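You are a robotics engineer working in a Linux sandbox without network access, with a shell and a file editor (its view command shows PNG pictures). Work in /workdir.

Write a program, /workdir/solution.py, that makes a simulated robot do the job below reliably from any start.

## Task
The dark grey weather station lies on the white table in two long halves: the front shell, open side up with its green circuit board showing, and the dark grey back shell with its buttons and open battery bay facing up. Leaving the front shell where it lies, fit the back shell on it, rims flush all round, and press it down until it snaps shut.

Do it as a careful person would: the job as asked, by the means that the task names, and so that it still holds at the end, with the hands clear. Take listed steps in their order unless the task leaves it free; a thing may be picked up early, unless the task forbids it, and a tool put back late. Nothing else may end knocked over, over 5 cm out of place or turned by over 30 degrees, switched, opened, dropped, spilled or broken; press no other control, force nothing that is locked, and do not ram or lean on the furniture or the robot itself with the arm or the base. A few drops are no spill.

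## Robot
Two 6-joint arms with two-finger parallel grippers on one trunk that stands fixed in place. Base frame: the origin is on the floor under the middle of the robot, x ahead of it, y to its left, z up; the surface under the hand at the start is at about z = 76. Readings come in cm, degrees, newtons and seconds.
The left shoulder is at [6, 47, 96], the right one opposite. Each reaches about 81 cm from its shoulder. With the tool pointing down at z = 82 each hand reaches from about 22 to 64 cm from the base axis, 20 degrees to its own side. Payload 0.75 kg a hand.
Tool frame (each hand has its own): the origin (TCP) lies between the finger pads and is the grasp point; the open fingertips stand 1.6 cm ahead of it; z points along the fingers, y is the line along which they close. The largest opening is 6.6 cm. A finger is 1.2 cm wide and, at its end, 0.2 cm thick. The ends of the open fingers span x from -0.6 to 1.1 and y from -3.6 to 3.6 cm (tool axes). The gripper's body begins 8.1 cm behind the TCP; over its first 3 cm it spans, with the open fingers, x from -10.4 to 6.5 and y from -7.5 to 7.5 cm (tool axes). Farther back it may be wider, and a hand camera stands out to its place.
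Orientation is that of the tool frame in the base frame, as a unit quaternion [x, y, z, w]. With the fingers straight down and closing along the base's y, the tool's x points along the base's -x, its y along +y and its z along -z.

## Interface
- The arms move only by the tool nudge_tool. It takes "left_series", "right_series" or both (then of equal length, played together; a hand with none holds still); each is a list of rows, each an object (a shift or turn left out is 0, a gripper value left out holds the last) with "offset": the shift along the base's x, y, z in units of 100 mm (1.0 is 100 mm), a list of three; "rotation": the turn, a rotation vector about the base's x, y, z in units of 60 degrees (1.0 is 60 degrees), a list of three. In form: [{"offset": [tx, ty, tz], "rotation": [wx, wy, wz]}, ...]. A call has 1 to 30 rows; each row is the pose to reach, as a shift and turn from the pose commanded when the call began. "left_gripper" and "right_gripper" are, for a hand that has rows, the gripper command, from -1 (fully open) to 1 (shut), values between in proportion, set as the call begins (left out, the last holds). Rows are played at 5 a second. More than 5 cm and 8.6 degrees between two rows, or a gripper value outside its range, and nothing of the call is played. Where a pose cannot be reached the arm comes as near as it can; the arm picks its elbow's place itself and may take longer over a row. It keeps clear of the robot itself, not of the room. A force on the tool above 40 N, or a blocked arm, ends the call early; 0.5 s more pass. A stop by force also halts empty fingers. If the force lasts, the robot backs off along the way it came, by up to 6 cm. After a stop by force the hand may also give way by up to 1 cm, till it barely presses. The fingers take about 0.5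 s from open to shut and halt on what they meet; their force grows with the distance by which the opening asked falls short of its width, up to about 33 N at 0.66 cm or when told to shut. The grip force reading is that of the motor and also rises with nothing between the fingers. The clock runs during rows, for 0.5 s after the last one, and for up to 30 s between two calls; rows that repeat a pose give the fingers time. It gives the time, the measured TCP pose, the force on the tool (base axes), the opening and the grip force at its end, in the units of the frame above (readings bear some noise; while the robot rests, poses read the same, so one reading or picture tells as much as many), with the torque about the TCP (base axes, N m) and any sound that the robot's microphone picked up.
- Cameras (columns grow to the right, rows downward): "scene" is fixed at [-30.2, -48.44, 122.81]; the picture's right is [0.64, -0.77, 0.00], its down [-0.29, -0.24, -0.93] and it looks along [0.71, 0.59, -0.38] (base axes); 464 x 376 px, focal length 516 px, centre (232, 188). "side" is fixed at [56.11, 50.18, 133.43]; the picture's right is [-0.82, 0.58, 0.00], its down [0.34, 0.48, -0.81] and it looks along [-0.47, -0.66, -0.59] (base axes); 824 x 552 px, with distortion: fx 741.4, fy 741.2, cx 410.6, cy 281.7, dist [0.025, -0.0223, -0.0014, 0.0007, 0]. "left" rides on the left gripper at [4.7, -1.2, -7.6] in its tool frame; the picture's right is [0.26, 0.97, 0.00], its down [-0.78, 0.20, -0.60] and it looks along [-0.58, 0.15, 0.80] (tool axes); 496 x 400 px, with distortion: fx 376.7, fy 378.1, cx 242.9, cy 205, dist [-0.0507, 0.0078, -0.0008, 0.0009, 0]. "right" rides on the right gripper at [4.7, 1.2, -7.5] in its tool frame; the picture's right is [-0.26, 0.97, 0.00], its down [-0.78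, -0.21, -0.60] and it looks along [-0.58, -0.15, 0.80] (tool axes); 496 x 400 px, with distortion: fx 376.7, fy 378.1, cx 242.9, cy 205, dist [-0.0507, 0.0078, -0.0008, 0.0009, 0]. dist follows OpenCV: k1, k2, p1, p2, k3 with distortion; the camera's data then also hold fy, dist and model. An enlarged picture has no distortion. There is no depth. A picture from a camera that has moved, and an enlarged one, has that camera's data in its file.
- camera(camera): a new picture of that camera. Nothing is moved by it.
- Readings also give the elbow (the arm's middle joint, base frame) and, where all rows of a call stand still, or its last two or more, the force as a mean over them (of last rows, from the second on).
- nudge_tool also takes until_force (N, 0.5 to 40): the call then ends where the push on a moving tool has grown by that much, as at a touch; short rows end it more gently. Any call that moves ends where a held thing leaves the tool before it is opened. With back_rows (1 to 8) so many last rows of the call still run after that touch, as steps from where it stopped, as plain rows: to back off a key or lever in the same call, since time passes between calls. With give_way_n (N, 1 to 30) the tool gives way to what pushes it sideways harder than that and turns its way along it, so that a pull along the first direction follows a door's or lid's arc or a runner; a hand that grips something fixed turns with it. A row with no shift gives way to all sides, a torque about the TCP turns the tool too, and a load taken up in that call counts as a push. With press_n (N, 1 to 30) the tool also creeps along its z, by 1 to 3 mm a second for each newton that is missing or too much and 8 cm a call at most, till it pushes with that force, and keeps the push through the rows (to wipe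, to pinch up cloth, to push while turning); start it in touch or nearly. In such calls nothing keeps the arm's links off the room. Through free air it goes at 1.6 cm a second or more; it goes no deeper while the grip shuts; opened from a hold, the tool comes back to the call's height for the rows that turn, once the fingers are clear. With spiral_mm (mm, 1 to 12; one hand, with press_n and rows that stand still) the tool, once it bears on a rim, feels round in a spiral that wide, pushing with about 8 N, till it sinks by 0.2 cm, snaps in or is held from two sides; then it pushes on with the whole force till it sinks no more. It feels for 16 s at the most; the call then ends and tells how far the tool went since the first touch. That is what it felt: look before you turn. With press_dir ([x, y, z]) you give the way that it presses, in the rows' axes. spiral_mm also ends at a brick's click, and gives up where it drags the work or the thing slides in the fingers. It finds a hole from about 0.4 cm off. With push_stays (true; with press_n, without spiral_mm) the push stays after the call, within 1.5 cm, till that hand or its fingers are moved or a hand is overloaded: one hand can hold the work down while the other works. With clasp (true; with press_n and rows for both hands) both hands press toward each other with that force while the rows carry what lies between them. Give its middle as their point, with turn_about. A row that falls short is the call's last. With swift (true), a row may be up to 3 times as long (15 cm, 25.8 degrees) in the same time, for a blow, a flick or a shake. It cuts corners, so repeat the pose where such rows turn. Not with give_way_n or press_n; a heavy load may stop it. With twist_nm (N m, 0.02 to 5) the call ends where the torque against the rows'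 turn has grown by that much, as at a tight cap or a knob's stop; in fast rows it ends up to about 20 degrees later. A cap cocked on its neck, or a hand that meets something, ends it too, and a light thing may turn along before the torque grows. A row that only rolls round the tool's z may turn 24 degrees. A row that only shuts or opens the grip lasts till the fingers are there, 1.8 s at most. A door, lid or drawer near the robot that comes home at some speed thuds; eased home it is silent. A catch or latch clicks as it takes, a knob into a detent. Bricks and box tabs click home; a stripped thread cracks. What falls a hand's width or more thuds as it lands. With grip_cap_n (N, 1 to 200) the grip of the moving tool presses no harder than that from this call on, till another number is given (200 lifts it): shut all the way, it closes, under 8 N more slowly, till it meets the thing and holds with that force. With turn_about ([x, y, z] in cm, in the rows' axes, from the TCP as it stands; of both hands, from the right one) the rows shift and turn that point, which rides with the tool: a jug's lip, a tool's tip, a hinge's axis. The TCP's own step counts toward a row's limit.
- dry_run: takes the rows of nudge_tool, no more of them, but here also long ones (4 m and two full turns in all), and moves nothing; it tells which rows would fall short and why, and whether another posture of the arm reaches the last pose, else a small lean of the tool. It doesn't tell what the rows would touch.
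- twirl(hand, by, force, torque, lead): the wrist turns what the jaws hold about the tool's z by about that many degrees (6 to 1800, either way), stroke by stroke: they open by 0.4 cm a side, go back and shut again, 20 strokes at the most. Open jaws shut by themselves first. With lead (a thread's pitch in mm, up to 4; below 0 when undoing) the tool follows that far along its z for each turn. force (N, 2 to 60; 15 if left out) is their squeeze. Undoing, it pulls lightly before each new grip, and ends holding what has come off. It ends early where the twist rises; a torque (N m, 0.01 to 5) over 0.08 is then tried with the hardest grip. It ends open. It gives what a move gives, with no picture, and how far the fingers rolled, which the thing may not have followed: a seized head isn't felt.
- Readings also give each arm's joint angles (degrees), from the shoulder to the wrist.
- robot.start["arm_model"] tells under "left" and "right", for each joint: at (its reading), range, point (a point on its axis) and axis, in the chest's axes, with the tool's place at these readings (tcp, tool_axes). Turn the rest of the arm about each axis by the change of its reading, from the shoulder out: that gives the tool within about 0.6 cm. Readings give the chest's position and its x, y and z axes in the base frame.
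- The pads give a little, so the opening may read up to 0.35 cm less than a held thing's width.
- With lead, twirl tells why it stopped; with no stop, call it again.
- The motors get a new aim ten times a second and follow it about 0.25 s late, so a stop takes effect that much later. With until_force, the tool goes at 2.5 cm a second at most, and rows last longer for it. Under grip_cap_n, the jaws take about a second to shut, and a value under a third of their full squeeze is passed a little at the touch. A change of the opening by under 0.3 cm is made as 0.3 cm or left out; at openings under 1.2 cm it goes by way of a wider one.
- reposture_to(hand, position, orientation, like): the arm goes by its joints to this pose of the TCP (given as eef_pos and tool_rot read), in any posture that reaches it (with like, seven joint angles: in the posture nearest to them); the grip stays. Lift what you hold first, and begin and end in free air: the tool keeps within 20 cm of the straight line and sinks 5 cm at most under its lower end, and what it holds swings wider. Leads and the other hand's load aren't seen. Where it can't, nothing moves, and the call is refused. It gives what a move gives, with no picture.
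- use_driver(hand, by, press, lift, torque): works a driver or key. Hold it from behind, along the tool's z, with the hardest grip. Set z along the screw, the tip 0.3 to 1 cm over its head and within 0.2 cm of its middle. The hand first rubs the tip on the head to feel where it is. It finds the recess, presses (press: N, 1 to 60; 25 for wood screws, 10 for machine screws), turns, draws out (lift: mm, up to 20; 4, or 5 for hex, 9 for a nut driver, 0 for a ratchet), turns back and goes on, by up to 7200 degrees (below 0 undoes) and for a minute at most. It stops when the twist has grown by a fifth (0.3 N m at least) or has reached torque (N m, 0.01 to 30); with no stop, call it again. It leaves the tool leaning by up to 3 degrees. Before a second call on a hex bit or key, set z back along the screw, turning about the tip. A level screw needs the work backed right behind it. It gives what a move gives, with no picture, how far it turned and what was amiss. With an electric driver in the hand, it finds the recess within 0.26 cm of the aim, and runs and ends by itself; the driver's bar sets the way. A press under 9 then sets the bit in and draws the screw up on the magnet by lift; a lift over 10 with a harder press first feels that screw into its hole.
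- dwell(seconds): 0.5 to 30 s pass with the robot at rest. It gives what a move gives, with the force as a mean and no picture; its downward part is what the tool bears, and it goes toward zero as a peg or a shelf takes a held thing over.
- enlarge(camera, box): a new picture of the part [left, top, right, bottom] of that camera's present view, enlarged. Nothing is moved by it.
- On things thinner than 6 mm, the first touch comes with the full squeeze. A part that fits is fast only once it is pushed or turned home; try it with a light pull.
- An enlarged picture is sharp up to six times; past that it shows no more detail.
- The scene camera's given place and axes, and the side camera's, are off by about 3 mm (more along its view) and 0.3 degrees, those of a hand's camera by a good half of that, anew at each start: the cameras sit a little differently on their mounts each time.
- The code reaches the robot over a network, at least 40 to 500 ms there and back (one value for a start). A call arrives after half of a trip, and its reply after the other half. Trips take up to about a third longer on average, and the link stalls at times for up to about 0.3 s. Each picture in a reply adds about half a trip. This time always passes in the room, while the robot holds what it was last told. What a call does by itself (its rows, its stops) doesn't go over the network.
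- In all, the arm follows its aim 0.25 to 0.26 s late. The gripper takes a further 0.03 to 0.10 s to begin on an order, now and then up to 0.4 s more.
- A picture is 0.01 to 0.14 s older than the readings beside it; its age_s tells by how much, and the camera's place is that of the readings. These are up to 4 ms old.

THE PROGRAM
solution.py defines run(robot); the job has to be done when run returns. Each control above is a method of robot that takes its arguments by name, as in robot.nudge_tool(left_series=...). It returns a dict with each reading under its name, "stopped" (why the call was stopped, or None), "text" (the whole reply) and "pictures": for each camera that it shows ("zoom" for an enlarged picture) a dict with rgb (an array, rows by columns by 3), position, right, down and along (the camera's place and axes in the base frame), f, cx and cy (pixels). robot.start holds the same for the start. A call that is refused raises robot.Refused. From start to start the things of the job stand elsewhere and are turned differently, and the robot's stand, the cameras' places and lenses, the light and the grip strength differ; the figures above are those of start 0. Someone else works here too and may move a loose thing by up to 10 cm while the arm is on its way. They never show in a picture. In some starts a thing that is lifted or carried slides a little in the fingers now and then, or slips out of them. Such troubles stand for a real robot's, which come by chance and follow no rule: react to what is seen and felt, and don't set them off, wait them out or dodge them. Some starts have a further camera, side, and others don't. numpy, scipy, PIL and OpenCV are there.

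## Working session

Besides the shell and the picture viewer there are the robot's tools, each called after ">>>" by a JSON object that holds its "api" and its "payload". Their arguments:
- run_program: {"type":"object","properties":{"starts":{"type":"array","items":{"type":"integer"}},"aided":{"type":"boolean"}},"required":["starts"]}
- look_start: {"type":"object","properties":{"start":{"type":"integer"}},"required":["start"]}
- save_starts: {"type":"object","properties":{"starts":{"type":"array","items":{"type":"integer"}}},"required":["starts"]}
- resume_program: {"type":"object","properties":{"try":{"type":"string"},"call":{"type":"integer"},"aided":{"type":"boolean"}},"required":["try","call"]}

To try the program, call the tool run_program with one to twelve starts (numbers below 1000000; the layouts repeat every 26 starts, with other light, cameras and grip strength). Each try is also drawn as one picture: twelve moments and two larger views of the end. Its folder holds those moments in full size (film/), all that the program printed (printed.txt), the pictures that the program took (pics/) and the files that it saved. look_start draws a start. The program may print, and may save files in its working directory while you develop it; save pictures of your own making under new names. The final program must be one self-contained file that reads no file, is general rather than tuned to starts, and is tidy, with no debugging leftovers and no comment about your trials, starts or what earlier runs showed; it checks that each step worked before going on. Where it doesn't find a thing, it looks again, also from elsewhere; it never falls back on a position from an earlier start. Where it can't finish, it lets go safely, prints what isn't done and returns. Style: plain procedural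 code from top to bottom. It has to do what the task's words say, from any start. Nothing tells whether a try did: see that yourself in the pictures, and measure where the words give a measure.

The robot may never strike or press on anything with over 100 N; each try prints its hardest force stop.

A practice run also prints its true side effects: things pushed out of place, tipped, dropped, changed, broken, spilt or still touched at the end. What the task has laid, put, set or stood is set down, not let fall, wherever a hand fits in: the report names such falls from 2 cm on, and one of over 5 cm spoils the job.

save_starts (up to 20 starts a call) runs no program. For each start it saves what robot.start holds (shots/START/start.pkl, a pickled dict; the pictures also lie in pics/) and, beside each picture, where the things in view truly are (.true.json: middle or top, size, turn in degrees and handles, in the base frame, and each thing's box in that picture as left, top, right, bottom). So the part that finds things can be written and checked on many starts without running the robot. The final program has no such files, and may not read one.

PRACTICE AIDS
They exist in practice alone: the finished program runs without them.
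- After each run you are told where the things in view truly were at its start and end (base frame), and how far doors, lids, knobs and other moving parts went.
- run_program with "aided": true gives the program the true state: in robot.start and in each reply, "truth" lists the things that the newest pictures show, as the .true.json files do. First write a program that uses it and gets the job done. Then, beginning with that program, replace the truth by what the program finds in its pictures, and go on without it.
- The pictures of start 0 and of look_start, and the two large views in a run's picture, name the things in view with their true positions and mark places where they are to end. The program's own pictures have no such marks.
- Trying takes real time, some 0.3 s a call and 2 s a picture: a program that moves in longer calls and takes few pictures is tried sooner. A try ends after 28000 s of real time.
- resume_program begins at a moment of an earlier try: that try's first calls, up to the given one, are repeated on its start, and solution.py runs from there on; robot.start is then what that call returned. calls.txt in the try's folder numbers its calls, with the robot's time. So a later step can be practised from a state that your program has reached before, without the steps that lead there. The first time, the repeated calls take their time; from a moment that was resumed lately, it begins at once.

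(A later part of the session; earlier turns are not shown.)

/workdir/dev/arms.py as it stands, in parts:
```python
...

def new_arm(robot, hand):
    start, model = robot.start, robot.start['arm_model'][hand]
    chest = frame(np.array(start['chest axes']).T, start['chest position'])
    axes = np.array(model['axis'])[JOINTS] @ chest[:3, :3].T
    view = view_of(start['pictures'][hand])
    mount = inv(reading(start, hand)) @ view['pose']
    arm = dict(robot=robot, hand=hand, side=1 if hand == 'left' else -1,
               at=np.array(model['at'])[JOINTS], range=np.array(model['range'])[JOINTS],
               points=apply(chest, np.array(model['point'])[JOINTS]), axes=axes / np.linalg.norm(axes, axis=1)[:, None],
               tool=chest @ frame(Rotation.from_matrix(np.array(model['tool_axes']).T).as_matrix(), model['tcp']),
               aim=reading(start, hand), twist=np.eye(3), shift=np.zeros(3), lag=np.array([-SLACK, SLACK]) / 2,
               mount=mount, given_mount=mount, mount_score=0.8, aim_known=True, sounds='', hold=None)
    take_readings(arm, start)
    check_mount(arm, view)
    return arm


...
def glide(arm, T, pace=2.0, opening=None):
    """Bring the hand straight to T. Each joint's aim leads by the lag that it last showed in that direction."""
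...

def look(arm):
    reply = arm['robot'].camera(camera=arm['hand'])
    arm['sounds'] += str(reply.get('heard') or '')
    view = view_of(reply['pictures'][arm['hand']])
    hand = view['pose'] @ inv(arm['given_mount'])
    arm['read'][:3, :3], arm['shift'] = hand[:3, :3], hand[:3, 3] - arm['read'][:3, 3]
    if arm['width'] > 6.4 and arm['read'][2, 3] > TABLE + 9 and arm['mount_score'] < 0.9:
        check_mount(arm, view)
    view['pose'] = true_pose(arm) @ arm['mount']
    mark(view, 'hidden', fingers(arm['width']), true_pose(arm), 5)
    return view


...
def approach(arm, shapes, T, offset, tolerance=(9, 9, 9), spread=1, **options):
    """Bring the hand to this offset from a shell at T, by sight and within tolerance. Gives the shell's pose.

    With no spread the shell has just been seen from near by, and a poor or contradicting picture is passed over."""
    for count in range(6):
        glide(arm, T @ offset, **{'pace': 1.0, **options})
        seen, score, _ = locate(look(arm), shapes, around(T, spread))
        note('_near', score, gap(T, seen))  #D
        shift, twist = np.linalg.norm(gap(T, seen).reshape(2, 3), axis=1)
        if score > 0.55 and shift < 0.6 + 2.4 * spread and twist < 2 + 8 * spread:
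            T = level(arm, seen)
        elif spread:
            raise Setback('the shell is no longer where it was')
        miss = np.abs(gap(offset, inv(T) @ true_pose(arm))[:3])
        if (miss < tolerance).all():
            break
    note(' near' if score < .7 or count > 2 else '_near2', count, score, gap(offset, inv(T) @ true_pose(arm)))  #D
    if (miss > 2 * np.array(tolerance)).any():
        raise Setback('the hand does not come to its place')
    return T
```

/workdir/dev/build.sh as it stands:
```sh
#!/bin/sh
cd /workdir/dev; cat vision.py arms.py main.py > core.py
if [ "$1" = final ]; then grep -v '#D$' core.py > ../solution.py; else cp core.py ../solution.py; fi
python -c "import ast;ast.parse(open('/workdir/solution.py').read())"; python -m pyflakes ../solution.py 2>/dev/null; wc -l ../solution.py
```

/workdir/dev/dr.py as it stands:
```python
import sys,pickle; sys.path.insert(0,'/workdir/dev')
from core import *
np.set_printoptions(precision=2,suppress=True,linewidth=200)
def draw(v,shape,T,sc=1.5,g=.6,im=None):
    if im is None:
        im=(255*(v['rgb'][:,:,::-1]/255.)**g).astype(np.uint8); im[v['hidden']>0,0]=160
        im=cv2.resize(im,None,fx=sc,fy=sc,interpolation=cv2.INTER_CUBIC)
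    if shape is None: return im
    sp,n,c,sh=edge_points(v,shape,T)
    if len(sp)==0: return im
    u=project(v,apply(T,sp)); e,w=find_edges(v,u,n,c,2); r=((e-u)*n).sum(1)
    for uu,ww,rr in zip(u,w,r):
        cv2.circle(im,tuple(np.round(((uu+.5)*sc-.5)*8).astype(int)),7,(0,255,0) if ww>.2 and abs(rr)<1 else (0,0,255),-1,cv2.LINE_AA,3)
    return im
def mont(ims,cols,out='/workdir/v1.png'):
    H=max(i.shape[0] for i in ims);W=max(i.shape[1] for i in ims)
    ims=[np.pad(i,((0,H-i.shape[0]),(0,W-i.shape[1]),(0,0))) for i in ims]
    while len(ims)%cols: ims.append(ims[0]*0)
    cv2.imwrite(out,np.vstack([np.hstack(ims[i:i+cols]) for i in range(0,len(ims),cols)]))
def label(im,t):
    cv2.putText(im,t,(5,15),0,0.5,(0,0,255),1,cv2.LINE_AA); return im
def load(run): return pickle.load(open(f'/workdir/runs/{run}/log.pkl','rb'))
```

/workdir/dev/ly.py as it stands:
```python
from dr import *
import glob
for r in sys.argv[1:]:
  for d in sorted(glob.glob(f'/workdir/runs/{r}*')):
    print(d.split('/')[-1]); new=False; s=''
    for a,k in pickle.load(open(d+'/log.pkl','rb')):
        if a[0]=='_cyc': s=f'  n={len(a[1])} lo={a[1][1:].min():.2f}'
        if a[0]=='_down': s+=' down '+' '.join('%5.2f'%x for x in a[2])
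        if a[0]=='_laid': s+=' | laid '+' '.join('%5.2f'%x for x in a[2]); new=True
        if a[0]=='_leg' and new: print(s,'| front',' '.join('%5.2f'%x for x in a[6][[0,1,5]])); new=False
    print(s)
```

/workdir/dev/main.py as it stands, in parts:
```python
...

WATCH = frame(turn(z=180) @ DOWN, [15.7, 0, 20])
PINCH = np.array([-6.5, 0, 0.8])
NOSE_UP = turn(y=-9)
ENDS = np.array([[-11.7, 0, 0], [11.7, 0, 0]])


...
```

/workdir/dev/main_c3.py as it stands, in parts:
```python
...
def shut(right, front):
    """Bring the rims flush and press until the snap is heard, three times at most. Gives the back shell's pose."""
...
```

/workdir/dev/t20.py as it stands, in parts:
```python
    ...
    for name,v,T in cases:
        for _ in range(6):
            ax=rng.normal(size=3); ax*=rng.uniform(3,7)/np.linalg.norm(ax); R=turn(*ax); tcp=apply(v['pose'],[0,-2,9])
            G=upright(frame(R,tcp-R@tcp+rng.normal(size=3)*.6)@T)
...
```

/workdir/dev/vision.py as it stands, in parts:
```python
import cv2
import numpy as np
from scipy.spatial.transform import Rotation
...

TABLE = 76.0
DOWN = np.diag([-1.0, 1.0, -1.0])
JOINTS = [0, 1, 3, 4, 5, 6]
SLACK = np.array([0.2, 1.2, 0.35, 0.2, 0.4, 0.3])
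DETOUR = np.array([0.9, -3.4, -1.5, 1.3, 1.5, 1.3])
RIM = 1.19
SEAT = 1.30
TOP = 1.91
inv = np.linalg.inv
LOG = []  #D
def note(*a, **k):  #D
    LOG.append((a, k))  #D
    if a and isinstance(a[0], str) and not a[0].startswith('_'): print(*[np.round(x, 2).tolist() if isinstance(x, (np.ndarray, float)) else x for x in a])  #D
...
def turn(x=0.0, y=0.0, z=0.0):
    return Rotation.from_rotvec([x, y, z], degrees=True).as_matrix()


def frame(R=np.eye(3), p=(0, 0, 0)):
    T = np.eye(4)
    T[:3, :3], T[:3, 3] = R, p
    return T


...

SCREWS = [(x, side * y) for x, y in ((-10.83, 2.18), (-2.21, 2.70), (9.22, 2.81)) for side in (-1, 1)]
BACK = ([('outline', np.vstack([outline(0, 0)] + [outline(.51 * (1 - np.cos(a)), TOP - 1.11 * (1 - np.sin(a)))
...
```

>>> {"api": "run_program", "payload": {"starts": [7,11,21,3,4,16]}}

```text
start 7: the program ran to its end; ended at 428 s after 212 calls; force stops 0; side effects: none; picture: runs/037_start7/film.png
truly, at the start (base frame, cm): grey station front shell middle [36.7, -16.2, 76.7], turned -82.0 degrees; grey station alarm button middle [33.2, 10.5, 77.8], slid to -0.0 (shut 0.0, open 0.1); grey station hour button middle [34.4, 10.5, 77.8], slid to -0.0 (shut 0.0, open 0.1); grey station unit button middle [35.6, 10.5, 77.8], slid to -0.0 (shut 0.0, open 0.1); grey station channel button middle [36.8, 10.5, 77.7], slid to -0.0 (shut 0.0, open 0.1); grey station back shell middle [35.0, 15.0, 77.0], turned -90.0 degrees; grey station second battery slot spring middle [34.3, 19.4, 77.0], slid to -0.0 (shut 0.0, open 0.2); grey station talk button middle [38.4, -27.9, 76.8], slid to -0.0 (shut 0.0, open 0.1); grey station first battery slot spring middle [35.8, 24.3, 77.0], slid to -0.0 (shut 0.0, open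 0.2); plastic pry tool middle [48.8, 0.9, 76.3], turned -94.0 degrees; cross-head screwdriver middle [53.0, 14.5, 76.9], turned -70.0 degrees; circuit brush middle [48.8, -35.3, 76.9], turned 86.0 degrees; stand cord middle [56.6, -40.8, 76.5]; sensor channel switch middle [62.4, 27.4, 78.9], slid to 0.0 (shut 0.0, open 1.6); sensor send button middle [65.2, 24.1, 78.7], slid to -0.0 (shut 0.0, open 0.1); outdoor sensor middle [63.5, 28.5, 77.3], turned -82.0 degrees
truly, at the end (base frame, cm): grey station front shell middle [36.7, -15.0, 76.7], turned -84.0 degrees; grey station back shell middle [36.7, -15.0, 78.2], turned -84.0 degrees; grey station channel button middle [39.0, -19.2, 78.9], slid to -0.0 (shut 0.0, open 0.1); grey station unit button middle [37.8, -19.4, 78.9], slid to -0.0 (shut 0.0, open 0.1); grey station hour button middle [36.6, -19.5, 78.9], slid to -0.0 (shut 0.0, open 0.1); grey station second battery slot spring middle [35.4, -10.6, 78.1], slid to -0.0 (shut 0.0, open 0.2); grey station alarm button middle [35.4, -19.6, 78.9], slid to -0.0 (shut 0.0, open 0.1); grey station first battery slot spring middle [36.4, -5.6, 78.1], slid to -0.0 (shut 0.0, open 0.2); grey station talk button middle [38.0, -26.7, 76.7], slid to -0.0 (shut 0.0, open 0.1); plastic pry tool middle [48.8, 0.9, 76.3], turned -94.0 degrees; tester button middle [50.4, 43.4, 78.4], slid to -0.0 (shut 0.0, open 0.1); cross-head screwdriver middle [53.0, 14.5, 76.9], turned -70.0 degrees; circuit brush middle [48.8, -35.3, 76.9], turned 86.0 degrees; battery tester middle [52.0, 46.5, 77.1], turned -96.0 degrees; sensor cover middle [63.0, 32.1, 78.6], turned -82.0 degrees; battery tester slot spring middle [52.6, 52.0, 77.9], slid to -0.0 (shut 0.0, open 0.2)
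truly, parts that move: grey station alarm button slides from 0 (shut) to 1 (open) mm: -0 at the start, -0 to -0 on the way, -0 at the end; grey station hour button slides from 0 (shut) to 1 (open) mm: -0 at the start, -0 to -0 on the way, -0 at the end; grey station unit button slides from 0 (shut) to 1 (open) mm: -0 at the start, -0 to -0 on the way, -0 at the end; grey station channel button slides from 0 (shut) to 1 (open) mm: -0 at the start, -0 to -0 on the way, -0 at the end; grey station second battery slot spring slides from 0 (shut) to 2 (open) mm: -0 at the start, -0 to -0 on the way, -0 at the end; grey station talk button slides from 0 (shut) to 1 (open) mm: -0 at the start, -0 to -0 on the way, -0 at the end; grey station first battery slot spring slides from 0 (shut) to 2 (open) mm: -0 at the start, -0 to -0 on the way, -0 at the end; sensor channel switch slides from 0 (shut) to 16 (open) mm: 0 at the start, 0 to 0 on the way, 0 at the end
{'lays': 4}
heard right snap
press 18 [-0.03, -0.01, 0.26]
The back shell has snapped shut on the front shell.

start 11: the program ran to its end; ended at 486 s after 202 calls; force stops 0; side effects: none; picture: runs/037_start11/film.png
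truly, at the start (base frame, cm): grey station front shell middle [41.1, -19.0, 76.7], turned -100.0 degrees; grey station alarm button middle [38.2, 5.5, 77.8], slid to -0.0 (shut 0.0, open 0.1); grey station second battery slot spring middle [39.3, 14.4, 77.0], slid to -0.0 (shut 0.0, open 0.2); grey station back shell middle [40.0, 10.0, 77.0], turned -90.0 degrees; grey station hour button middle [39.4, 5.5, 77.8], slid to -0.0 (shut 0.0, open 0.1); grey station unit button middle [40.6, 5.5, 77.8], slid to -0.0 (shut 0.0, open 0.1); grey station talk button middle [39.0, -30.7, 76.8], slid to -0.0 (shut 0.0, open 0.1); grey station channel button middle [41.8, 5.5, 77.7], slid to -0.0 (shut 0.0, open 0.1); grey station first battery slot spring middle [40.8, 19.3, 77.0], slid to -0.0 (shut 0.0, open 0.2); circuit brush middle [53.8, -40.3, 76.9], turned 86.0 degrees; cross-head screwdriver middle [58.0, 9.5, 76.9], turned -70.0 degrees; plastic pry tool middle [53.8, -4.1, 76.3], turned -94.0 degrees; stand cord middle [61.5, -45.8, 76.5]; tester button middle [55.4, 38.4, 78.4], slid to -0.0 (shut 0.0, open 0.1); sensor channel switch middle [67.4, 22.4, 78.9], slid to 0.0 (shut 0.0, open 1.6); screw tray middle [72.0, -43.5, 76.8], turned -95.0 degrees
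truly, at the end (base frame, cm): grey station front shell middle [42.2, -18.1, 76.7], turned -100.0 degrees; grey station back shell middle [42.2, -18.1, 78.2], turned -100.0 degrees; grey station unit button middle [42.0, -22.7, 78.9], slid to -0.0 (shut 0.0, open 0.1); grey station channel button middle [43.2, -22.9, 78.9], slid to -0.0 (shut 0.0, open 0.1); grey station hour button middle [40.8, -22.4, 78.9], slid to -0.0 (shut 0.0, open 0.1); grey station second battery slot spring middle [42.3, -13.6, 78.1], slid to -0.0 (shut 0.0, open 0.2); grey station alarm button middle [39.6, -22.2, 78.9], slid to -0.0 (shut 0.0, open 0.1); grey station first battery slot spring middle [44.6, -9.1, 78.1], slid to -0.0 (shut 0.0, open 0.2); grey station talk button middle [40.1, -29.8, 76.7], slid to -0.0 (shut 0.0, open 0.1); plastic pry tool middle [53.8, -4.1, 76.3], turned -94.0 degrees; tester button middle [55.4, 38.4, 78.4], slid to -0.0 (shut 0.0, open 0.1); circuit brush middle [53.8, -40.3, 76.9], turned 86.0 degrees; battery tester middle [57.0, 41.5, 77.1], turned -96.0 degrees; cross-head screwdriver middle [58.0, 9.5, 76.9], turned -70.0 degrees; battery tester slot spring middle [57.6, 47.0, 77.9], slid to -0.0 (shut 0.0, open 0.2); sensor cover middle [68.0, 27.1, 78.6], turned -82.0 degrees
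truly, parts that move: grey station alarm button slides from 0 (shut) to 1 (open) mm: -0 at the start, -0 to -0 on the way, -0 at the end; grey station second battery slot spring slides from 0 (shut) to 2 (open) mm: -0 at the start, -0 to -0 on the way, -0 at the end; grey station hour button slides from 0 (shut) to 1 (open) mm: -0 at the start, -0 to -0 on the way, -0 at the end; grey station unit button slides from 0 (shut) to 1 (open) mm: -0 at the start, -0 to -0 on the way, -0 at the end; grey station talk button slides from 0 (shut) to 1 (open) mm: -0 at the start, -0 to -0 on the way, -0 at the end; grey station channel button slides from 0 (shut) to 1 (open) mm: -0 at the start, -0 to -0 on the way, -0 at the end; grey station first battery slot spring slides from 0 (shut) to 2 (open) mm: -0 at the start, -0 to -0 on the way, -0 at the end; tester button slides from 0 (shut) to 1 (open) mm: -0 at the start, -0 to -0 on the way, -0 at the end
{'lays': 4}
 near 3 0.98 [-0.02, 0.03, -0.09, 0.18, 0.11, 0.09]
Setback: the back shell does not lie flush on the front shell
held 0.79 0.77 [-0.4, 0.88, 0.01, -0.39, 4.74, 2.18]
held 0.8 0.85 [0.04, -0.85, -0.99, -1.01, 4.43, 0.18]
held 0.79 0.8 [-0.4, 1.45, -0.19, 1.0, 6.66, 2.95]
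held 0.79 0.82 [0.09, -0.86, -0.33, -0.63, 0.04, -0.13]
heard right snap
press 18 [0.24, 0.36, -0.01]
The back shell has snapped shut on the front shell.

start 21: the program ran to its end; ended at 436 s after 204 calls; force stops 0; side effects: none; picture: runs/037_start21/film.png
truly, at the start (base frame, cm): grey station front shell middle [37.0, -18.3, 76.7], turned -99.0 degrees; grey station talk button middle [35.2, -30.0, 76.8], slid to -0.0 (shut 0.0, open 0.1); grey station back shell middle [35.0, 10.0, 77.0], turned -90.0 degrees; grey station second battery slot spring middle [34.3, 14.4, 77.0], slid to -0.0 (shut 0.0, open 0.2); grey station alarm button middle [33.2, 5.5, 77.8], slid to -0.0 (shut 0.0, open 0.1); grey station hour button middle [34.4, 5.5, 77.8], slid to -0.0 (shut 0.0, open 0.1); grey station unit button middle [35.6, 5.5, 77.8], slid to -0.0 (shut 0.0, open 0.1); grey station channel button middle [36.8, 5.5, 77.7], slid to -0.0 (shut 0.0, open 0.1); grey station first battery slot spring middle [35.8, 19.3, 77.0], slid to -0.0 (shut 0.0, open 0.2); circuit brush middle [48.8, -40.3, 76.9], turned 86.0 degrees; cross-head screwdriver middle [53.0, 9.5, 76.9], turned -70.0 degrees; plastic pry tool middle [48.8, -4.1, 76.3], turned -94.0 degrees; sensor channel switch middle [62.4, 22.4, 78.9], slid to 0.0 (shut 0.0, open 1.6); stand cord middle [56.5, -45.8, 76.5]; tester button middle [50.4, 38.4, 78.4], slid to -0.0 (shut 0.0, open 0.1); sensor send button middle [65.2, 19.1, 78.7], slid to -0.0 (shut 0.0, open 0.1)
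truly, at the end (base frame, cm): grey station front shell middle [37.3, -17.4, 76.7], turned -96.0 degrees; grey station back shell middle [37.3, -17.4, 78.2], turned -96.0 degrees; grey station second battery slot spring middle [37.0, -12.9, 78.1], slid to -0.0 (shut 0.0, open 0.2); grey station hour button middle [36.2, -21.8, 78.9], slid to -0.0 (shut 0.0, open 0.1); grey station unit button middle [37.4, -21.9, 78.9], slid to -0.0 (shut 0.0, open 0.1); grey station alarm button middle [35.0, -21.7, 78.9], slid to -0.0 (shut 0.0, open 0.1); grey station channel button middle [38.6, -22.1, 78.9], slid to -0.0 (shut 0.0, open 0.1); plastic pry tool middle [48.8, -4.1, 76.3], turned -94.0 degrees; tester button middle [50.4, 38.4, 78.4], slid to -0.0 (shut 0.0, open 0.1); battery tester middle [52.0, 41.5, 77.1], turned -96.0 degrees; circuit brush middle [48.8, -40.3, 76.9], turned 86.0 degrees; battery tester slot spring middle [52.6, 47.0, 77.9], slid to -0.0 (shut 0.0, open 0.2); cross-head screwdriver middle [53.0, 9.5, 76.9], turned -70.0 degrees; sensor cover middle [63.0, 27.1, 78.6], turned -82.0 degrees; sensor channel switch middle [62.4, 22.4, 78.9], slid to 0.0 (shut 0.0, open 1.6); alkaline battery middle [51.8, 53.5, 77.1], turned 5.0 degrees
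truly, parts that move: grey station talk button slides from 0 (shut) to 1 (open) mm: -0 at the start, -0 to -0 on the way, -0 at the end; grey station second battery slot spring slides from 0 (shut) to 2 (open) mm: -0 at the start, -0 to -0 on the way, -0 at the end; grey station alarm button slides from 0 (shut) to 1 (open) mm: -0 at the start, -0 to -0 on the way, -0 at the end; grey station hour button slides from 0 (shut) to 1 (open) mm: -0 at the start, -0 to -0 on the way, -0 at the end; grey station unit button slides from 0 (shut) to 1 (open) mm: -0 at the start, -0 to -0 on the way, -0 at the end; grey station channel button slides from 0 (shut) to 1 (open) mm: -0 at the start, -0 to -0 on the way, -0 at the end; grey station first battery slot spring slides from 0 (shut) to 2 (open) mm: -0 at the start, -0 to -0 on the way, -0 at the end; sensor channel switch slides from 0 (shut) to 16 (open) mm: 0 at the start, 0 to 0 on the way, 0 at the end
{'lays': 4}
heard right snap
press 18 [-0.04, -0.06, 0.16]
The back shell has snapped shut on the front shell.

start 3: the program ran to its end; ended at 414 s after 211 calls; force stops 0; side effects: none; picture: runs/037_start3/film.png
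truly, at the start (base frame, cm): grey station front shell middle [36.7, -15.4, 76.7], turned -91.0 degrees; grey station alarm button middle [33.2, 10.5, 77.8], slid to -0.0 (shut 0.0, open 0.1); grey station hour button middle [34.4, 10.5, 77.8], slid to -0.0 (shut 0.0, open 0.1); grey station unit button middle [35.6, 10.5, 77.8], slid to -0.0 (shut 0.0, open 0.1); grey station channel button middle [36.8, 10.5, 77.7], slid to -0.0 (shut 0.0, open 0.1); grey station back shell middle [35.0, 15.0, 77.0], turned -90.0 degrees; grey station second battery slot spring middle [34.3, 19.4, 77.0], slid to -0.0 (shut 0.0, open 0.2); grey station first battery slot spring middle [35.8, 24.3, 77.0], slid to -0.0 (shut 0.0, open 0.2); grey station talk button middle [36.5, -27.3, 76.8], slid to -0.0 (shut 0.0, open 0.1); cross-head screwdriver middle [53.0, 14.5, 76.9], turned -70.0 degrees; plastic pry tool middle [48.8, 0.9, 76.3], turned -94.0 degrees; circuit brush middle [48.8, -35.3, 76.9], turned 86.0 degrees; sensor channel switch middle [62.4, 27.4, 78.9], slid to 0.0 (shut 0.0, open 1.6); sensor send button middle [65.2, 24.1, 78.7], slid to -0.0 (shut 0.0, open 0.1); outdoor sensor middle [63.5, 28.5, 77.3], turned -82.0 degrees; tester button middle [50.4, 43.4, 78.4], slid to -0.0 (shut 0.0, open 0.1)
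truly, at the end (base frame, cm): grey station front shell middle [37.3, -14.7, 76.7], turned -91.0 degrees; grey station back shell middle [37.3, -14.7, 78.2], turned -91.0 degrees; grey station unit button middle [37.8, -19.2, 78.9], slid to -0.0 (shut 0.0, open 0.1); grey station hour button middle [36.6, -19.2, 78.9], slid to -0.0 (shut 0.0, open 0.1); grey station channel button middle [39.0, -19.2, 78.9], slid to -0.0 (shut 0.0, open 0.1); grey station alarm button middle [35.4, -19.2, 78.9], slid to -0.0 (shut 0.0, open 0.1); grey station second battery slot spring middle [36.6, -10.3, 78.1], slid to -0.0 (shut 0.0, open 0.2); grey station first battery slot spring middle [38.2, -5.4, 78.1], slid to -0.0 (shut 0.0, open 0.2); grey station talk button middle [37.1, -26.6, 76.7], slid to -0.0 (shut 0.0, open 0.1); plastic pry tool middle [48.8, 0.9, 76.3], turned -94.0 degrees; circuit brush middle [48.8, -35.3, 76.9], turned 86.0 degrees; tester button middle [50.4, 43.4, 78.4], slid to -0.0 (shut 0.0, open 0.1); cross-head screwdriver middle [53.0, 14.5, 76.9], turned -70.0 degrees; battery tester middle [52.0, 46.5, 77.1], turned -96.0 degrees; sensor cover middle [63.0, 32.1, 78.6], turned -82.0 degrees; battery tester slot spring middle [52.6, 52.0, 77.9], slid to -0.0 (shut 0.0, open 0.2)
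truly, parts that move: grey station alarm button slides from 0 (shut) to 1 (open) mm: -0 at the start, -0 to -0 on the way, -0 at the end; grey station hour button slides from 0 (shut) to 1 (open) mm: -0 at the start, -0 to -0 on the way, -0 at the end; grey station unit button slides from 0 (shut) to 1 (open) mm: -0 at the start, -0 to -0 on the way, -0 at the end; grey station channel button slides from 0 (shut) to 1 (open) mm: -0 at the start, -0 to -0 on the way, -0 at the end; grey station second battery slot spring slides from 0 (shut) to 2 (open) mm: -0 at the start, -0 to -0 on the way, -0 at the end; grey station first battery slot spring slides from 0 (shut) to 2 (open) mm: -0 at the start, -0 to -0 on the way, -0 at the end; grey station talk button slides from 0 (shut) to 1 (open) mm: -0 at the start, -0 to -0 on the way, -0 at the end; sensor channel switch slides from 0 (shut) to 16 (open) mm: 0 at the start, 0 to 0 on the way, 0 at the end
{'lays': 4}
heard right snap
press 23 [0.02, -0.0, -0.58]
The back shell has snapped shut on the front shell.

start 4: the program ran to its end; ended at 446 s after 226 calls; force stops 0; side effects: none; picture: runs/037_start4/film.png
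truly, at the start (base frame, cm): grey station front shell middle [33.5, -14.3, 76.7], turned -89.0 degrees; grey station alarm button middle [33.2, 10.5, 77.8], slid to -0.0 (shut 0.0, open 0.1); grey station hour button middle [34.4, 10.5, 77.8], slid to -0.0 (shut 0.0, open 0.1); grey station unit button middle [35.6, 10.5, 77.8], slid to -0.0 (shut 0.0, open 0.1); grey station back shell middle [35.0, 15.0, 77.0], turned -90.0 degrees; grey station channel button middle [36.8, 10.5, 77.7], slid to -0.0 (shut 0.0, open 0.1); grey station second battery slot spring middle [34.3, 19.4, 77.0], slid to -0.0 (shut 0.0, open 0.2); grey station first battery slot spring middle [35.8, 24.3, 77.0], slid to -0.0 (shut 0.0, open 0.2); grey station talk button middle [33.6, -26.2, 76.8], slid to -0.0 (shut 0.0, open 0.1); cross-head screwdriver middle [53.0, 14.5, 76.9], turned -70.0 degrees; plastic pry tool middle [48.8, 0.9, 76.3], turned -94.0 degrees; circuit brush middle [48.8, -35.3, 76.9], turned 86.0 degrees; stand cord middle [56.6, -40.8, 76.5]; sensor channel switch middle [62.4, 27.4, 78.9], slid to 0.0 (shut 0.0, open 1.6); sensor send button middle [65.2, 24.1, 78.7], slid to -0.0 (shut 0.0, open 0.1); tester button middle [50.4, 43.4, 78.4], slid to -0.0 (shut 0.0, open 0.1)
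truly, at the end (base frame, cm): grey station front shell middle [34.4, -13.1, 76.7], turned -92.0 degrees; grey station back shell middle [34.4, -13.1, 78.2], turned -92.0 degrees; grey station unit button middle [34.9, -17.6, 78.9], slid to -0.0 (shut 0.0, open 0.1); grey station channel button middle [36.1, -17.6, 78.9], slid to -0.0 (shut 0.0, open 0.1); grey station hour button middle [33.7, -17.5, 78.9], slid to -0.0 (shut 0.0, open 0.1); grey station second battery slot spring middle [33.8, -8.6, 78.1], slid to -0.0 (shut 0.0, open 0.2); grey station alarm button middle [32.5, -17.5, 78.9], slid to -0.0 (shut 0.0, open 0.1); grey station first battery slot spring middle [35.5, -3.7, 78.1], slid to -0.0 (shut 0.0, open 0.2); grey station talk button middle [34.0, -24.9, 76.7], slid to -0.0 (shut 0.0, open 0.1); plastic pry tool middle [48.8, 0.9, 76.3], turned -94.0 degrees; tester button middle [50.4, 43.4, 78.4], slid to -0.0 (shut 0.0, open 0.1); cross-head screwdriver middle [53.0, 14.5, 76.9], turned -70.0 degrees; circuit brush middle [48.8, -35.3, 76.9], turned 86.0 degrees; battery tester middle [52.0, 46.5, 77.1], turned -96.0 degrees; sensor cover middle [63.0, 32.1, 78.6], turned -82.0 degrees; battery tester slot spring middle [52.6, 52.0, 77.9], slid to -0.0 (shut 0.0, open 0.2)
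truly, parts that move: grey station alarm button slides from 0 (shut) to 1 (open) mm: -0 at the start, -0 to -0 on the way, -0 at the end; grey station hour button slides from 0 (shut) to 1 (open) mm: -0 at the start, -0 to -0 on the way, -0 at the end; grey station unit button slides from 0 (shut) to 1 (open) mm: -0 at the start, -0 to -0 on the way, -0 at the end; grey station channel button slides from 0 (shut) to 1 (open) mm: -0 at the start, -0 to -0 on the way, -0 at the end; grey station second battery slot spring slides from 0 (shut) to 2 (open) mm: -0 at the start, -0 to -0 on the way, -0 at the end; grey station first battery slot spring slides from 0 (shut) to 2 (open) mm: -0 at the start, -0 to -0 on the way, -0 at the end; grey station talk button slides from 0 (shut) to 1 (open) mm: -0 at the start, -0 to -0 on the way, -0 at the end; sensor channel switch slides from 0 (shut) to 16 (open) mm: 0 at the start, 0 to 0 on the way, 0 at the end
{'lays': 4}
 near 5 0.96 [0.13, 0.01, -0.02, -0.31, -0.29, 0.63]
heard right snap
press 18 [0.4, 0.51, 0.38]
The back shell has snapped shut on the front shell.

start 16: the program ran to its end; ended at 382 s after 185 calls; force stops 0; side effects: none; picture: runs/037_start16/film.png
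truly, at the start (base frame, cm): grey station front shell middle [39.6, -16.4, 76.7], turned -98.0 degrees; grey station talk button middle [38.0, -28.1, 76.8], slid to -0.0 (shut 0.0, open 0.1); grey station alarm button middle [38.2, 10.5, 77.8], slid to -0.0 (shut 0.0, open 0.1); grey station hour button middle [39.4, 10.5, 77.8], slid to -0.0 (shut 0.0, open 0.1); grey station back shell middle [40.0, 15.0, 77.0], turned -90.0 degrees; grey station second battery slot spring middle [39.3, 19.4, 77.0], slid to -0.0 (shut 0.0, open 0.2); grey station unit button middle [40.6, 10.5, 77.8], slid to -0.0 (shut 0.0, open 0.1); grey station channel button middle [41.8, 10.5, 77.7], slid to -0.0 (shut 0.0, open 0.1); grey station first battery slot spring middle [40.8, 24.3, 77.0], slid to -0.0 (shut 0.0, open 0.2); circuit brush middle [53.8, -35.3, 76.9], turned 86.0 degrees; plastic pry tool middle [53.8, 0.9, 76.3], turned -94.0 degrees; cross-head screwdriver middle [58.0, 14.5, 76.9], turned -70.0 degrees; stand cord middle [61.6, -40.8, 76.5]; sensor channel switch middle [67.4, 27.4, 78.9], slid to 0.0 (shut 0.0, open 1.6)
truly, at the end (base frame, cm): grey station front shell middle [40.4, -15.6, 76.7], turned -96.0 degrees; grey station back shell middle [40.4, -15.6, 78.2], turned -96.0 degrees; grey station unit button middle [40.5, -20.1, 78.9], slid to -0.0 (shut 0.0, open 0.1); grey station hour button middle [39.3, -20.0, 78.9], slid to -0.0 (shut 0.0, open 0.1); grey station channel button middle [41.7, -20.3, 78.9], slid to -0.0 (shut 0.0, open 0.1); grey station alarm button middle [38.1, -19.9, 78.9], slid to -0.0 (shut 0.0, open 0.1); grey station second battery slot spring middle [40.1, -11.1, 78.1], slid to -0.0 (shut 0.0, open 0.2); grey station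 first battery slot spring middle [42.1, -6.4, 78.1], slid to -0.0 (shut 0.0, open 0.2); plastic pry tool middle [53.8, 0.9, 76.3], turned -94.0 degrees; circuit brush middle [53.8, -35.3, 76.9], turned 86.0 degrees; cross-head screwdriver middle [58.0, 14.5, 76.9], turned -70.0 degrees; stand cord middle [61.6, -40.8, 76.5]; outdoor sensor middle [68.5, 28.5, 77.3], turned -82.0 degrees; weather station stand middle [72.8, 7.4, 78.9], turned -134.0 degrees; charger second slot spring middle [66.8, -49.7, 78.3], slid to -0.0 (shut 0.0, open 0.2)
truly, parts that move: grey station talk button slides from 0 (shut) to 1 (open) mm: -0 at the start, -0 to -0 on the way, -0 at the end; grey station alarm button slides from 0 (shut) to 1 (open) mm: -0 at the start, -0 to -0 on the way, -0 at the end; grey station hour button slides from 0 (shut) to 1 (open) mm: -0 at the start, -0 to -0 on the way, -0 at the end; grey station second battery slot spring slides from 0 (shut) to 2 (open) mm: -0 at the start, -0 to -0 on the way, -0 at the end; grey station unit button slides from 0 (shut) to 1 (open) mm: -0 at the start, -0 to -0 on the way, -0 at the end; grey station channel button slides from 0 (shut) to 1 (open) mm: -0 at the start, -0 to -0 on the way, -0 at the end; grey station first battery slot spring slides from 0 (shut) to 2 (open) mm: -0 at the start, -0 to -0 on the way, -0 at the end; sensor channel switch slides from 0 (shut) to 16 (open) mm: 0 at the start, 0 to 0 on the way, 0 at the end
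{'lays': 4}
heard right snap
press 23 [-0.01, 0.06, 0.4]
The back shell has snapped shut on the front shell.
```

```bash
cd /workdir/dev; python ly.py 037
```

```text
037_start11
  n=3 lo=-0.27 down  0.59 -0.10  0.20 -0.21  1.69  0.10 | laid  0.61 -0.02  0.06 -0.67  0.40 -0.06 | front -0.11  0.03  0.03
  n=4 lo=-0.14 down  0.04 -0.05  0.46 -0.35 -0.08  0.04 | laid  0.09 -0.04  0.08  0.03 -0.16 -0.14 | front  0.22  0.15  0.49
  n=5 lo=-0.34 down  0.06 -0.09  0.38 -0.22  0.16 -0.04 | laid  0.10 -0.03  0.14  0.09 -0.12 -0.05 | front  0.23  0.26  0.24
  n=2 lo=0.01 down  0.07 -0.00  0.55 -0.47 -0.24  0.17 | laid  0.06  0.02  0.07  0.15 -0.01  0.08 | front  0.23  0.07 -0.54
  n=9 lo=-0.51 down  0.00  0.09  0.48 -0.10  0.20  0.14 | laid  0.01  0.09  0.07 -0.07 -0.12  0.10
037_start16
  n=4 lo=0.01 down  0.04 -0.01  0.33 -0.20  0.04  0.09 | laid -0.04  0.01  0.08 -0.19  0.06 -0.09 | front -0.06  0.26  0.84
  n=8 lo=-0.15 down  0.06  0.00  0.58 -0.04 -0.09 -0.17 | laid  0.08  0.01  0.06 -0.07  0.14 -0.17 | front  0.09  0.13 -0.19
  n=3 lo=-0.07 down  0.01 -0.06  0.16 -0.07  0.09  0.08 | laid -0.04 -0.03  0.06  0.12  0.13 -0.02 | front  0.36  0.02 -0.20
  n=8 lo=-0.16 down  0.07 -0.03  0.57 -0.30  0.09  0.19 | laid  0.06  0.00  0.06  0.08  0.08  0.15 | front  0.10  0.09  1.36
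  n=3 lo=-0.10 down  0.05  0.04  0.53  0.03  0.11 -0.03 | laid  0.06  0.03  0.07 -0.14  0.10 -0.04
037_start21
  n=4 lo=-0.15 down  0.00 -0.04  0.45 -0.41  0.24  0.19 | laid  0.05 -0.03  0.09 -0.15 -0.01  0.15 | front  0.12  0.28  0.76
  n=9 lo=-0.28 down  0.04 -0.03  0.55 -0.07 -0.13  0.03 | laid  0.05 -0.04  0.08 -0.13 -0.01  0.28 | front -0.07  0.43  0.71
  n=6 lo=-0.51 down  0.04  0.05  0.41 -0.31  0.10  0.19 | laid  0.07 -0.01  0.07 -0.09  0.06  0.14 | front  0.30  0.10  0.08
  n=8 lo=-0.35 down  0.11  0.02  0.48 -0.03 -0.29  0.17 | laid  0.06 -0.00  0.06 -0.12  0.03  0.25 | front -0.23 -0.00  1.31
  n=7 lo=-0.37 down  0.08 -0.01  0.48 -0.05  0.07 -0.05 | laid  0.09 -0.01  0.07 -0.09  0.06 -0.13
037_start3
  n=5 lo=-0.29 down  0.02  0.05  0.38 -0.05  0.13 -0.03 | laid  0.03 -0.01  0.09 -0.06 -0.00 -0.17 | front  0.06  0.34  0.25
  n=5 lo=-0.26 down  0.07 -0.02  0.52  0.05 -0.06 -0.10 | laid  0.06 -0.00  0.08  0.09  0.08 -0.17 | front  0.15 -0.01 -0.72
  n=12 lo=-0.29 down  0.03  0.06  0.43 -0.47 -0.18  0.15 | laid  0.01  0.02  0.05 -0.16 -0.00  0.01 | front  0.23  0.13 -0.57
  n=7 lo=-0.28 down -0.04 -0.11  0.13  0.03  0.15  0.10 | laid -0.07 -0.13  0.09 -0.23  0.11 -0.02 | front  0.00  0.07  1.08
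  n=5 lo=-0.41 down  0.15 -0.01  0.50 -0.23 -0.08 -0.00 | laid  0.05 -0.02  0.06 -0.01 -0.04 -0.15
037_start4
  n=5 lo=-0.09 down  0.03  0.04  0.42 -0.32 -0.13  0.12 | laid  0.02  0.01  0.02 -0.05  0.32 -0.22 | front  0.19  0.21 -1.05
  n=9 lo=-0.28 down  0.09  0.07  0.28  0.18 -0.02  0.12 | laid  0.05  0.09  0.04  0.18  0.28 -0.03 | front  0.04  0.17 -0.29
  n=9 lo=-0.26 down  0.11  0.02  0.55  0.20 -0.11  0.12 | laid  0.03  0.03  0.02  0.20  0.27  0.02 | front  0.12  0.02 -1.58
  n=14 lo=-0.36 down -0.02  0.06  0.46  0.00 -0.02  0.07 | laid -0.06  0.06  0.03  0.26  0.30  0.12 | front  0.03  0.11  0.23
  n=3 lo=-0.11 down  0.04 -0.04  0.50 -0.20  0.00  0.11 | laid -0.04 -0.03 -0.00  0.02  0.34  0.04
037_start7
  n=7 lo=-0.12 down  0.13 -0.03  0.32 -0.03 -0.14  0.00 | laid  0.00 -0.08  0.05 -0.02  0.13 -0.05 | front -0.26  0.25  0.50
  n=7 lo=-0.27 down  0.05  0.00  0.49 -0.25  0.10 -0.12 | laid -0.03 -0.07  0.06 -0.11  0.11 -0.11 | front -0.26  0.27 -0.42
  n=14 lo=-0.30 down -0.02  0.02  0.23  0.08 -0.02 -0.09 | laid -0.00  0.00  0.09  0.00  0.07  0.03 | front  0.25  0.35 -0.72
  n=3 lo=-0.14 down  0.08 -0.02  0.48  0.31 -0.02 -0.13 | laid  0.03 -0.03  0.03 -0.18  0.07 -0.12 | front  0.14  0.29 -1.04
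  n=8 lo=-0.09 down  0.02  0.00  0.42  0.38  0.21 -0.17 | laid  0.05 -0.02  0.07  0.18  0.09 -0.27
```

```bash
cd /workdir/dev; cp vision.py vision_c6a.py; cp arms.py arms_c6a.py; cp main.py main_c6b.py
python - <<'EOF'
import re
def sub(fn,pairs):
    s=open(fn).read()
    for a,b in pairs:
        assert s.count(a)==1,(fn,a,s.count(a))
        s=s.replace(a,b)
    open(fn,'w').write(s)
sub('vision.py',[
("import cv2\n",'''"""Fit the weather station's back shell on its front shell and press it shut.

The left hand pinches the back shell by the wall of its battery bay and carries it over. The right hand's camera
lines the two rims up, then the right hand presses. Poses are 4 x 4 matrices, in cm and degrees. A shell's axes
begin under its middle, with x toward its wide end and z up.
"""
import cv2
'''),
('''TABLE = 76.0
DOWN = np.diag([-1.0, 1.0, -1.0])
JOINTS = [0, 1, 3, 4, 5, 6]
SLACK = np.array([0.2, 1.2, 0.35, 0.2, 0.4, 0.3])
DETOUR = np.array([0.9, -3.4, -1.5, 1.3, 1.5, 1.3])
RIM = 1.19
SEAT = 1.30
TOP = 1.91
''','''TABLE = 76.0
RIM = 1.19                                             # height of the front shell's rim
SEAT = 1.30                                            # height at which the back shell lies on it before the press
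TOP = 1.91                                             # height of the back shell
DOWN = np.diag([-1.0, 1.0, -1.0])                      # tool axes with the fingers straight down
JOINTS = [0, 1, 3, 4, 5, 6]                            # the six joints that move, among the seven readings
SLACK = np.array([0.2, 1.2, 0.35, 0.2, 0.4, 0.3])      # first guess of each joint's play from friction
DETOUR = np.array([0.9, -3.4, -1.5, 1.3, 1.5, 1.3])    # joint offsets from which a fine approach begins
'''),
("SCREWS = [","# A shape is a list of convex parts, each named by how it shows against what lies around it.\nSCREWS = ["),
])
sub('arms.py',[
("    for count in range(6):\n        glide(arm, T @ offset","    for _ in range(6):\n        glide(arm, T @ offset"),
("    note(' near' if score < .7 or count > 2 else '_near2', count, score,","    note(' near' if score < .7 else '_near2', 0, score,"),
("def new_arm(robot, hand):\n",'def new_arm(robot, hand):\n    """All that is known of one arm: its model, its last aim and readings, and their estimated errors."""\n'),
("def look(arm):\n",'def look(arm):\n    """A picture from the hand\'s camera, with the fingers marked as hiding things."""\n'),
])
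sub('main.py',[
('''WATCH = frame(turn(z=180) @ DOWN, [15.7, 0, 20])
PINCH = np.array([-6.5, 0, 0.8])
NOSE_UP = turn(y=-9)
ENDS = np.array([[-11.7, 0, 0], [11.7, 0, 0]])
''','''WATCH = frame(turn(z=180) @ DOWN, [15.7, 0, 20])       # the right hand's viewpoint, in the front shell's axes
PINCH = np.array([-6.5, 0, 0.8])                       # the point about which the held shell can swing
NOSE_UP = turn(y=-9)                                   # keeps the held shell's wide end off the table
ENDS = np.array([[-11.7, 0, 0], [11.7, 0, 0]])         # a shell's two ends
'''),
])
EOF
./build.sh final; awk 'length>120{print FILENAME": "FNR": "length}' ../solution.py; grep -n "note\|TEST\|FORCE\|LOG\|pickle\|rgb" ../solution.py; grep -n -B3 -A3 "^# ------" ../solution.py | head -80; python -m pyflakes ../solution.py; python -m pycodestyle --max-line-length=130 ../solution.py 2>&1 | head
```

```text
713 ../solution.py
../solution.py: 75: 121
../solution.py: 199: 127
../solution.py: 461: 122
../solution.py: 519: 125
../solution.py: 571: 123
116:    gray = cv2.cvtColor(np.ascontiguousarray(picture['rgb']), cv2.COLOR_RGB2GRAY).astype(np.float32)
23-    """A step did not work."""
24-
25-
26:# ---------------------------------------------------------------- geometry
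27-
28-def turn(x=0.0, y=0.0, z=0.0):
29-    return Rotation.from_rotvec([x, y, z], degrees=True).as_matrix()
--
57-    return frame(turn(z=np.degrees(np.arctan2(T[1, 0], T[0, 0]))), T[:3, 3])
58-
59-
60:# ---------------------------------------------------------------- shapes
61-
62-def oblong(x0, x1, y0, y1, *heights):
63-    return np.array([[x, y, z] for z in heights for x in (x0, x1) for y in (y0, y1)], float)
--
104-    return [('finger', (part + [0, width / 2, 0]) * [1, side, 1]) for part in parts for side in (1, -1)]
105-
106-
107:# ---------------------------------------------------------------- fitting a shape to a picture
108-
109-SHAKES = [frame(turn(*sign * np.array(angles)), sign * np.array(shift)) for sign in (1, -1) for angles, shift in
110-          (([0, 4, 0], [0, 0, .8]), ([0, 4, 0], [0, 0, -.8]), ([0, 0, 3], [0, .6, 0]), ([0, 0, 3], [0, -.6, 0]),
--
286-    return best
287-
288-
289:# ---------------------------------------------------------------- moving the arms
290-
291-def reading(reply, hand):
292-    return frame(Rotation.from_quat(reply[hand + '_tool_rot']).as_matrix(), reply[hand + '_eef_pos'])
--
425-    return frame(R, [x, y, z] - R @ [0.827, 0, 1.557 + back])
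426-
427-
428:# ---------------------------------------------------------------- looking with the hands
429-
430-def check_mount(arm, view):
431-    """Take the camera's place on the hand from where the fingertips show."""
--
506-    return T
507-
508-
509:# ---------------------------------------------------------------- the job
510-
511-WATCH = frame(turn(z=180) @ DOWN, [15.7, 0, 20])       # the right hand's viewpoint, in the front shell's axes
512-PINCH = np.array([-6.5, 0, 0.8])                       # the point about which the held shell can swing
python3.13: No module named pycodestyle
python3.13: No module named pyflakes
```

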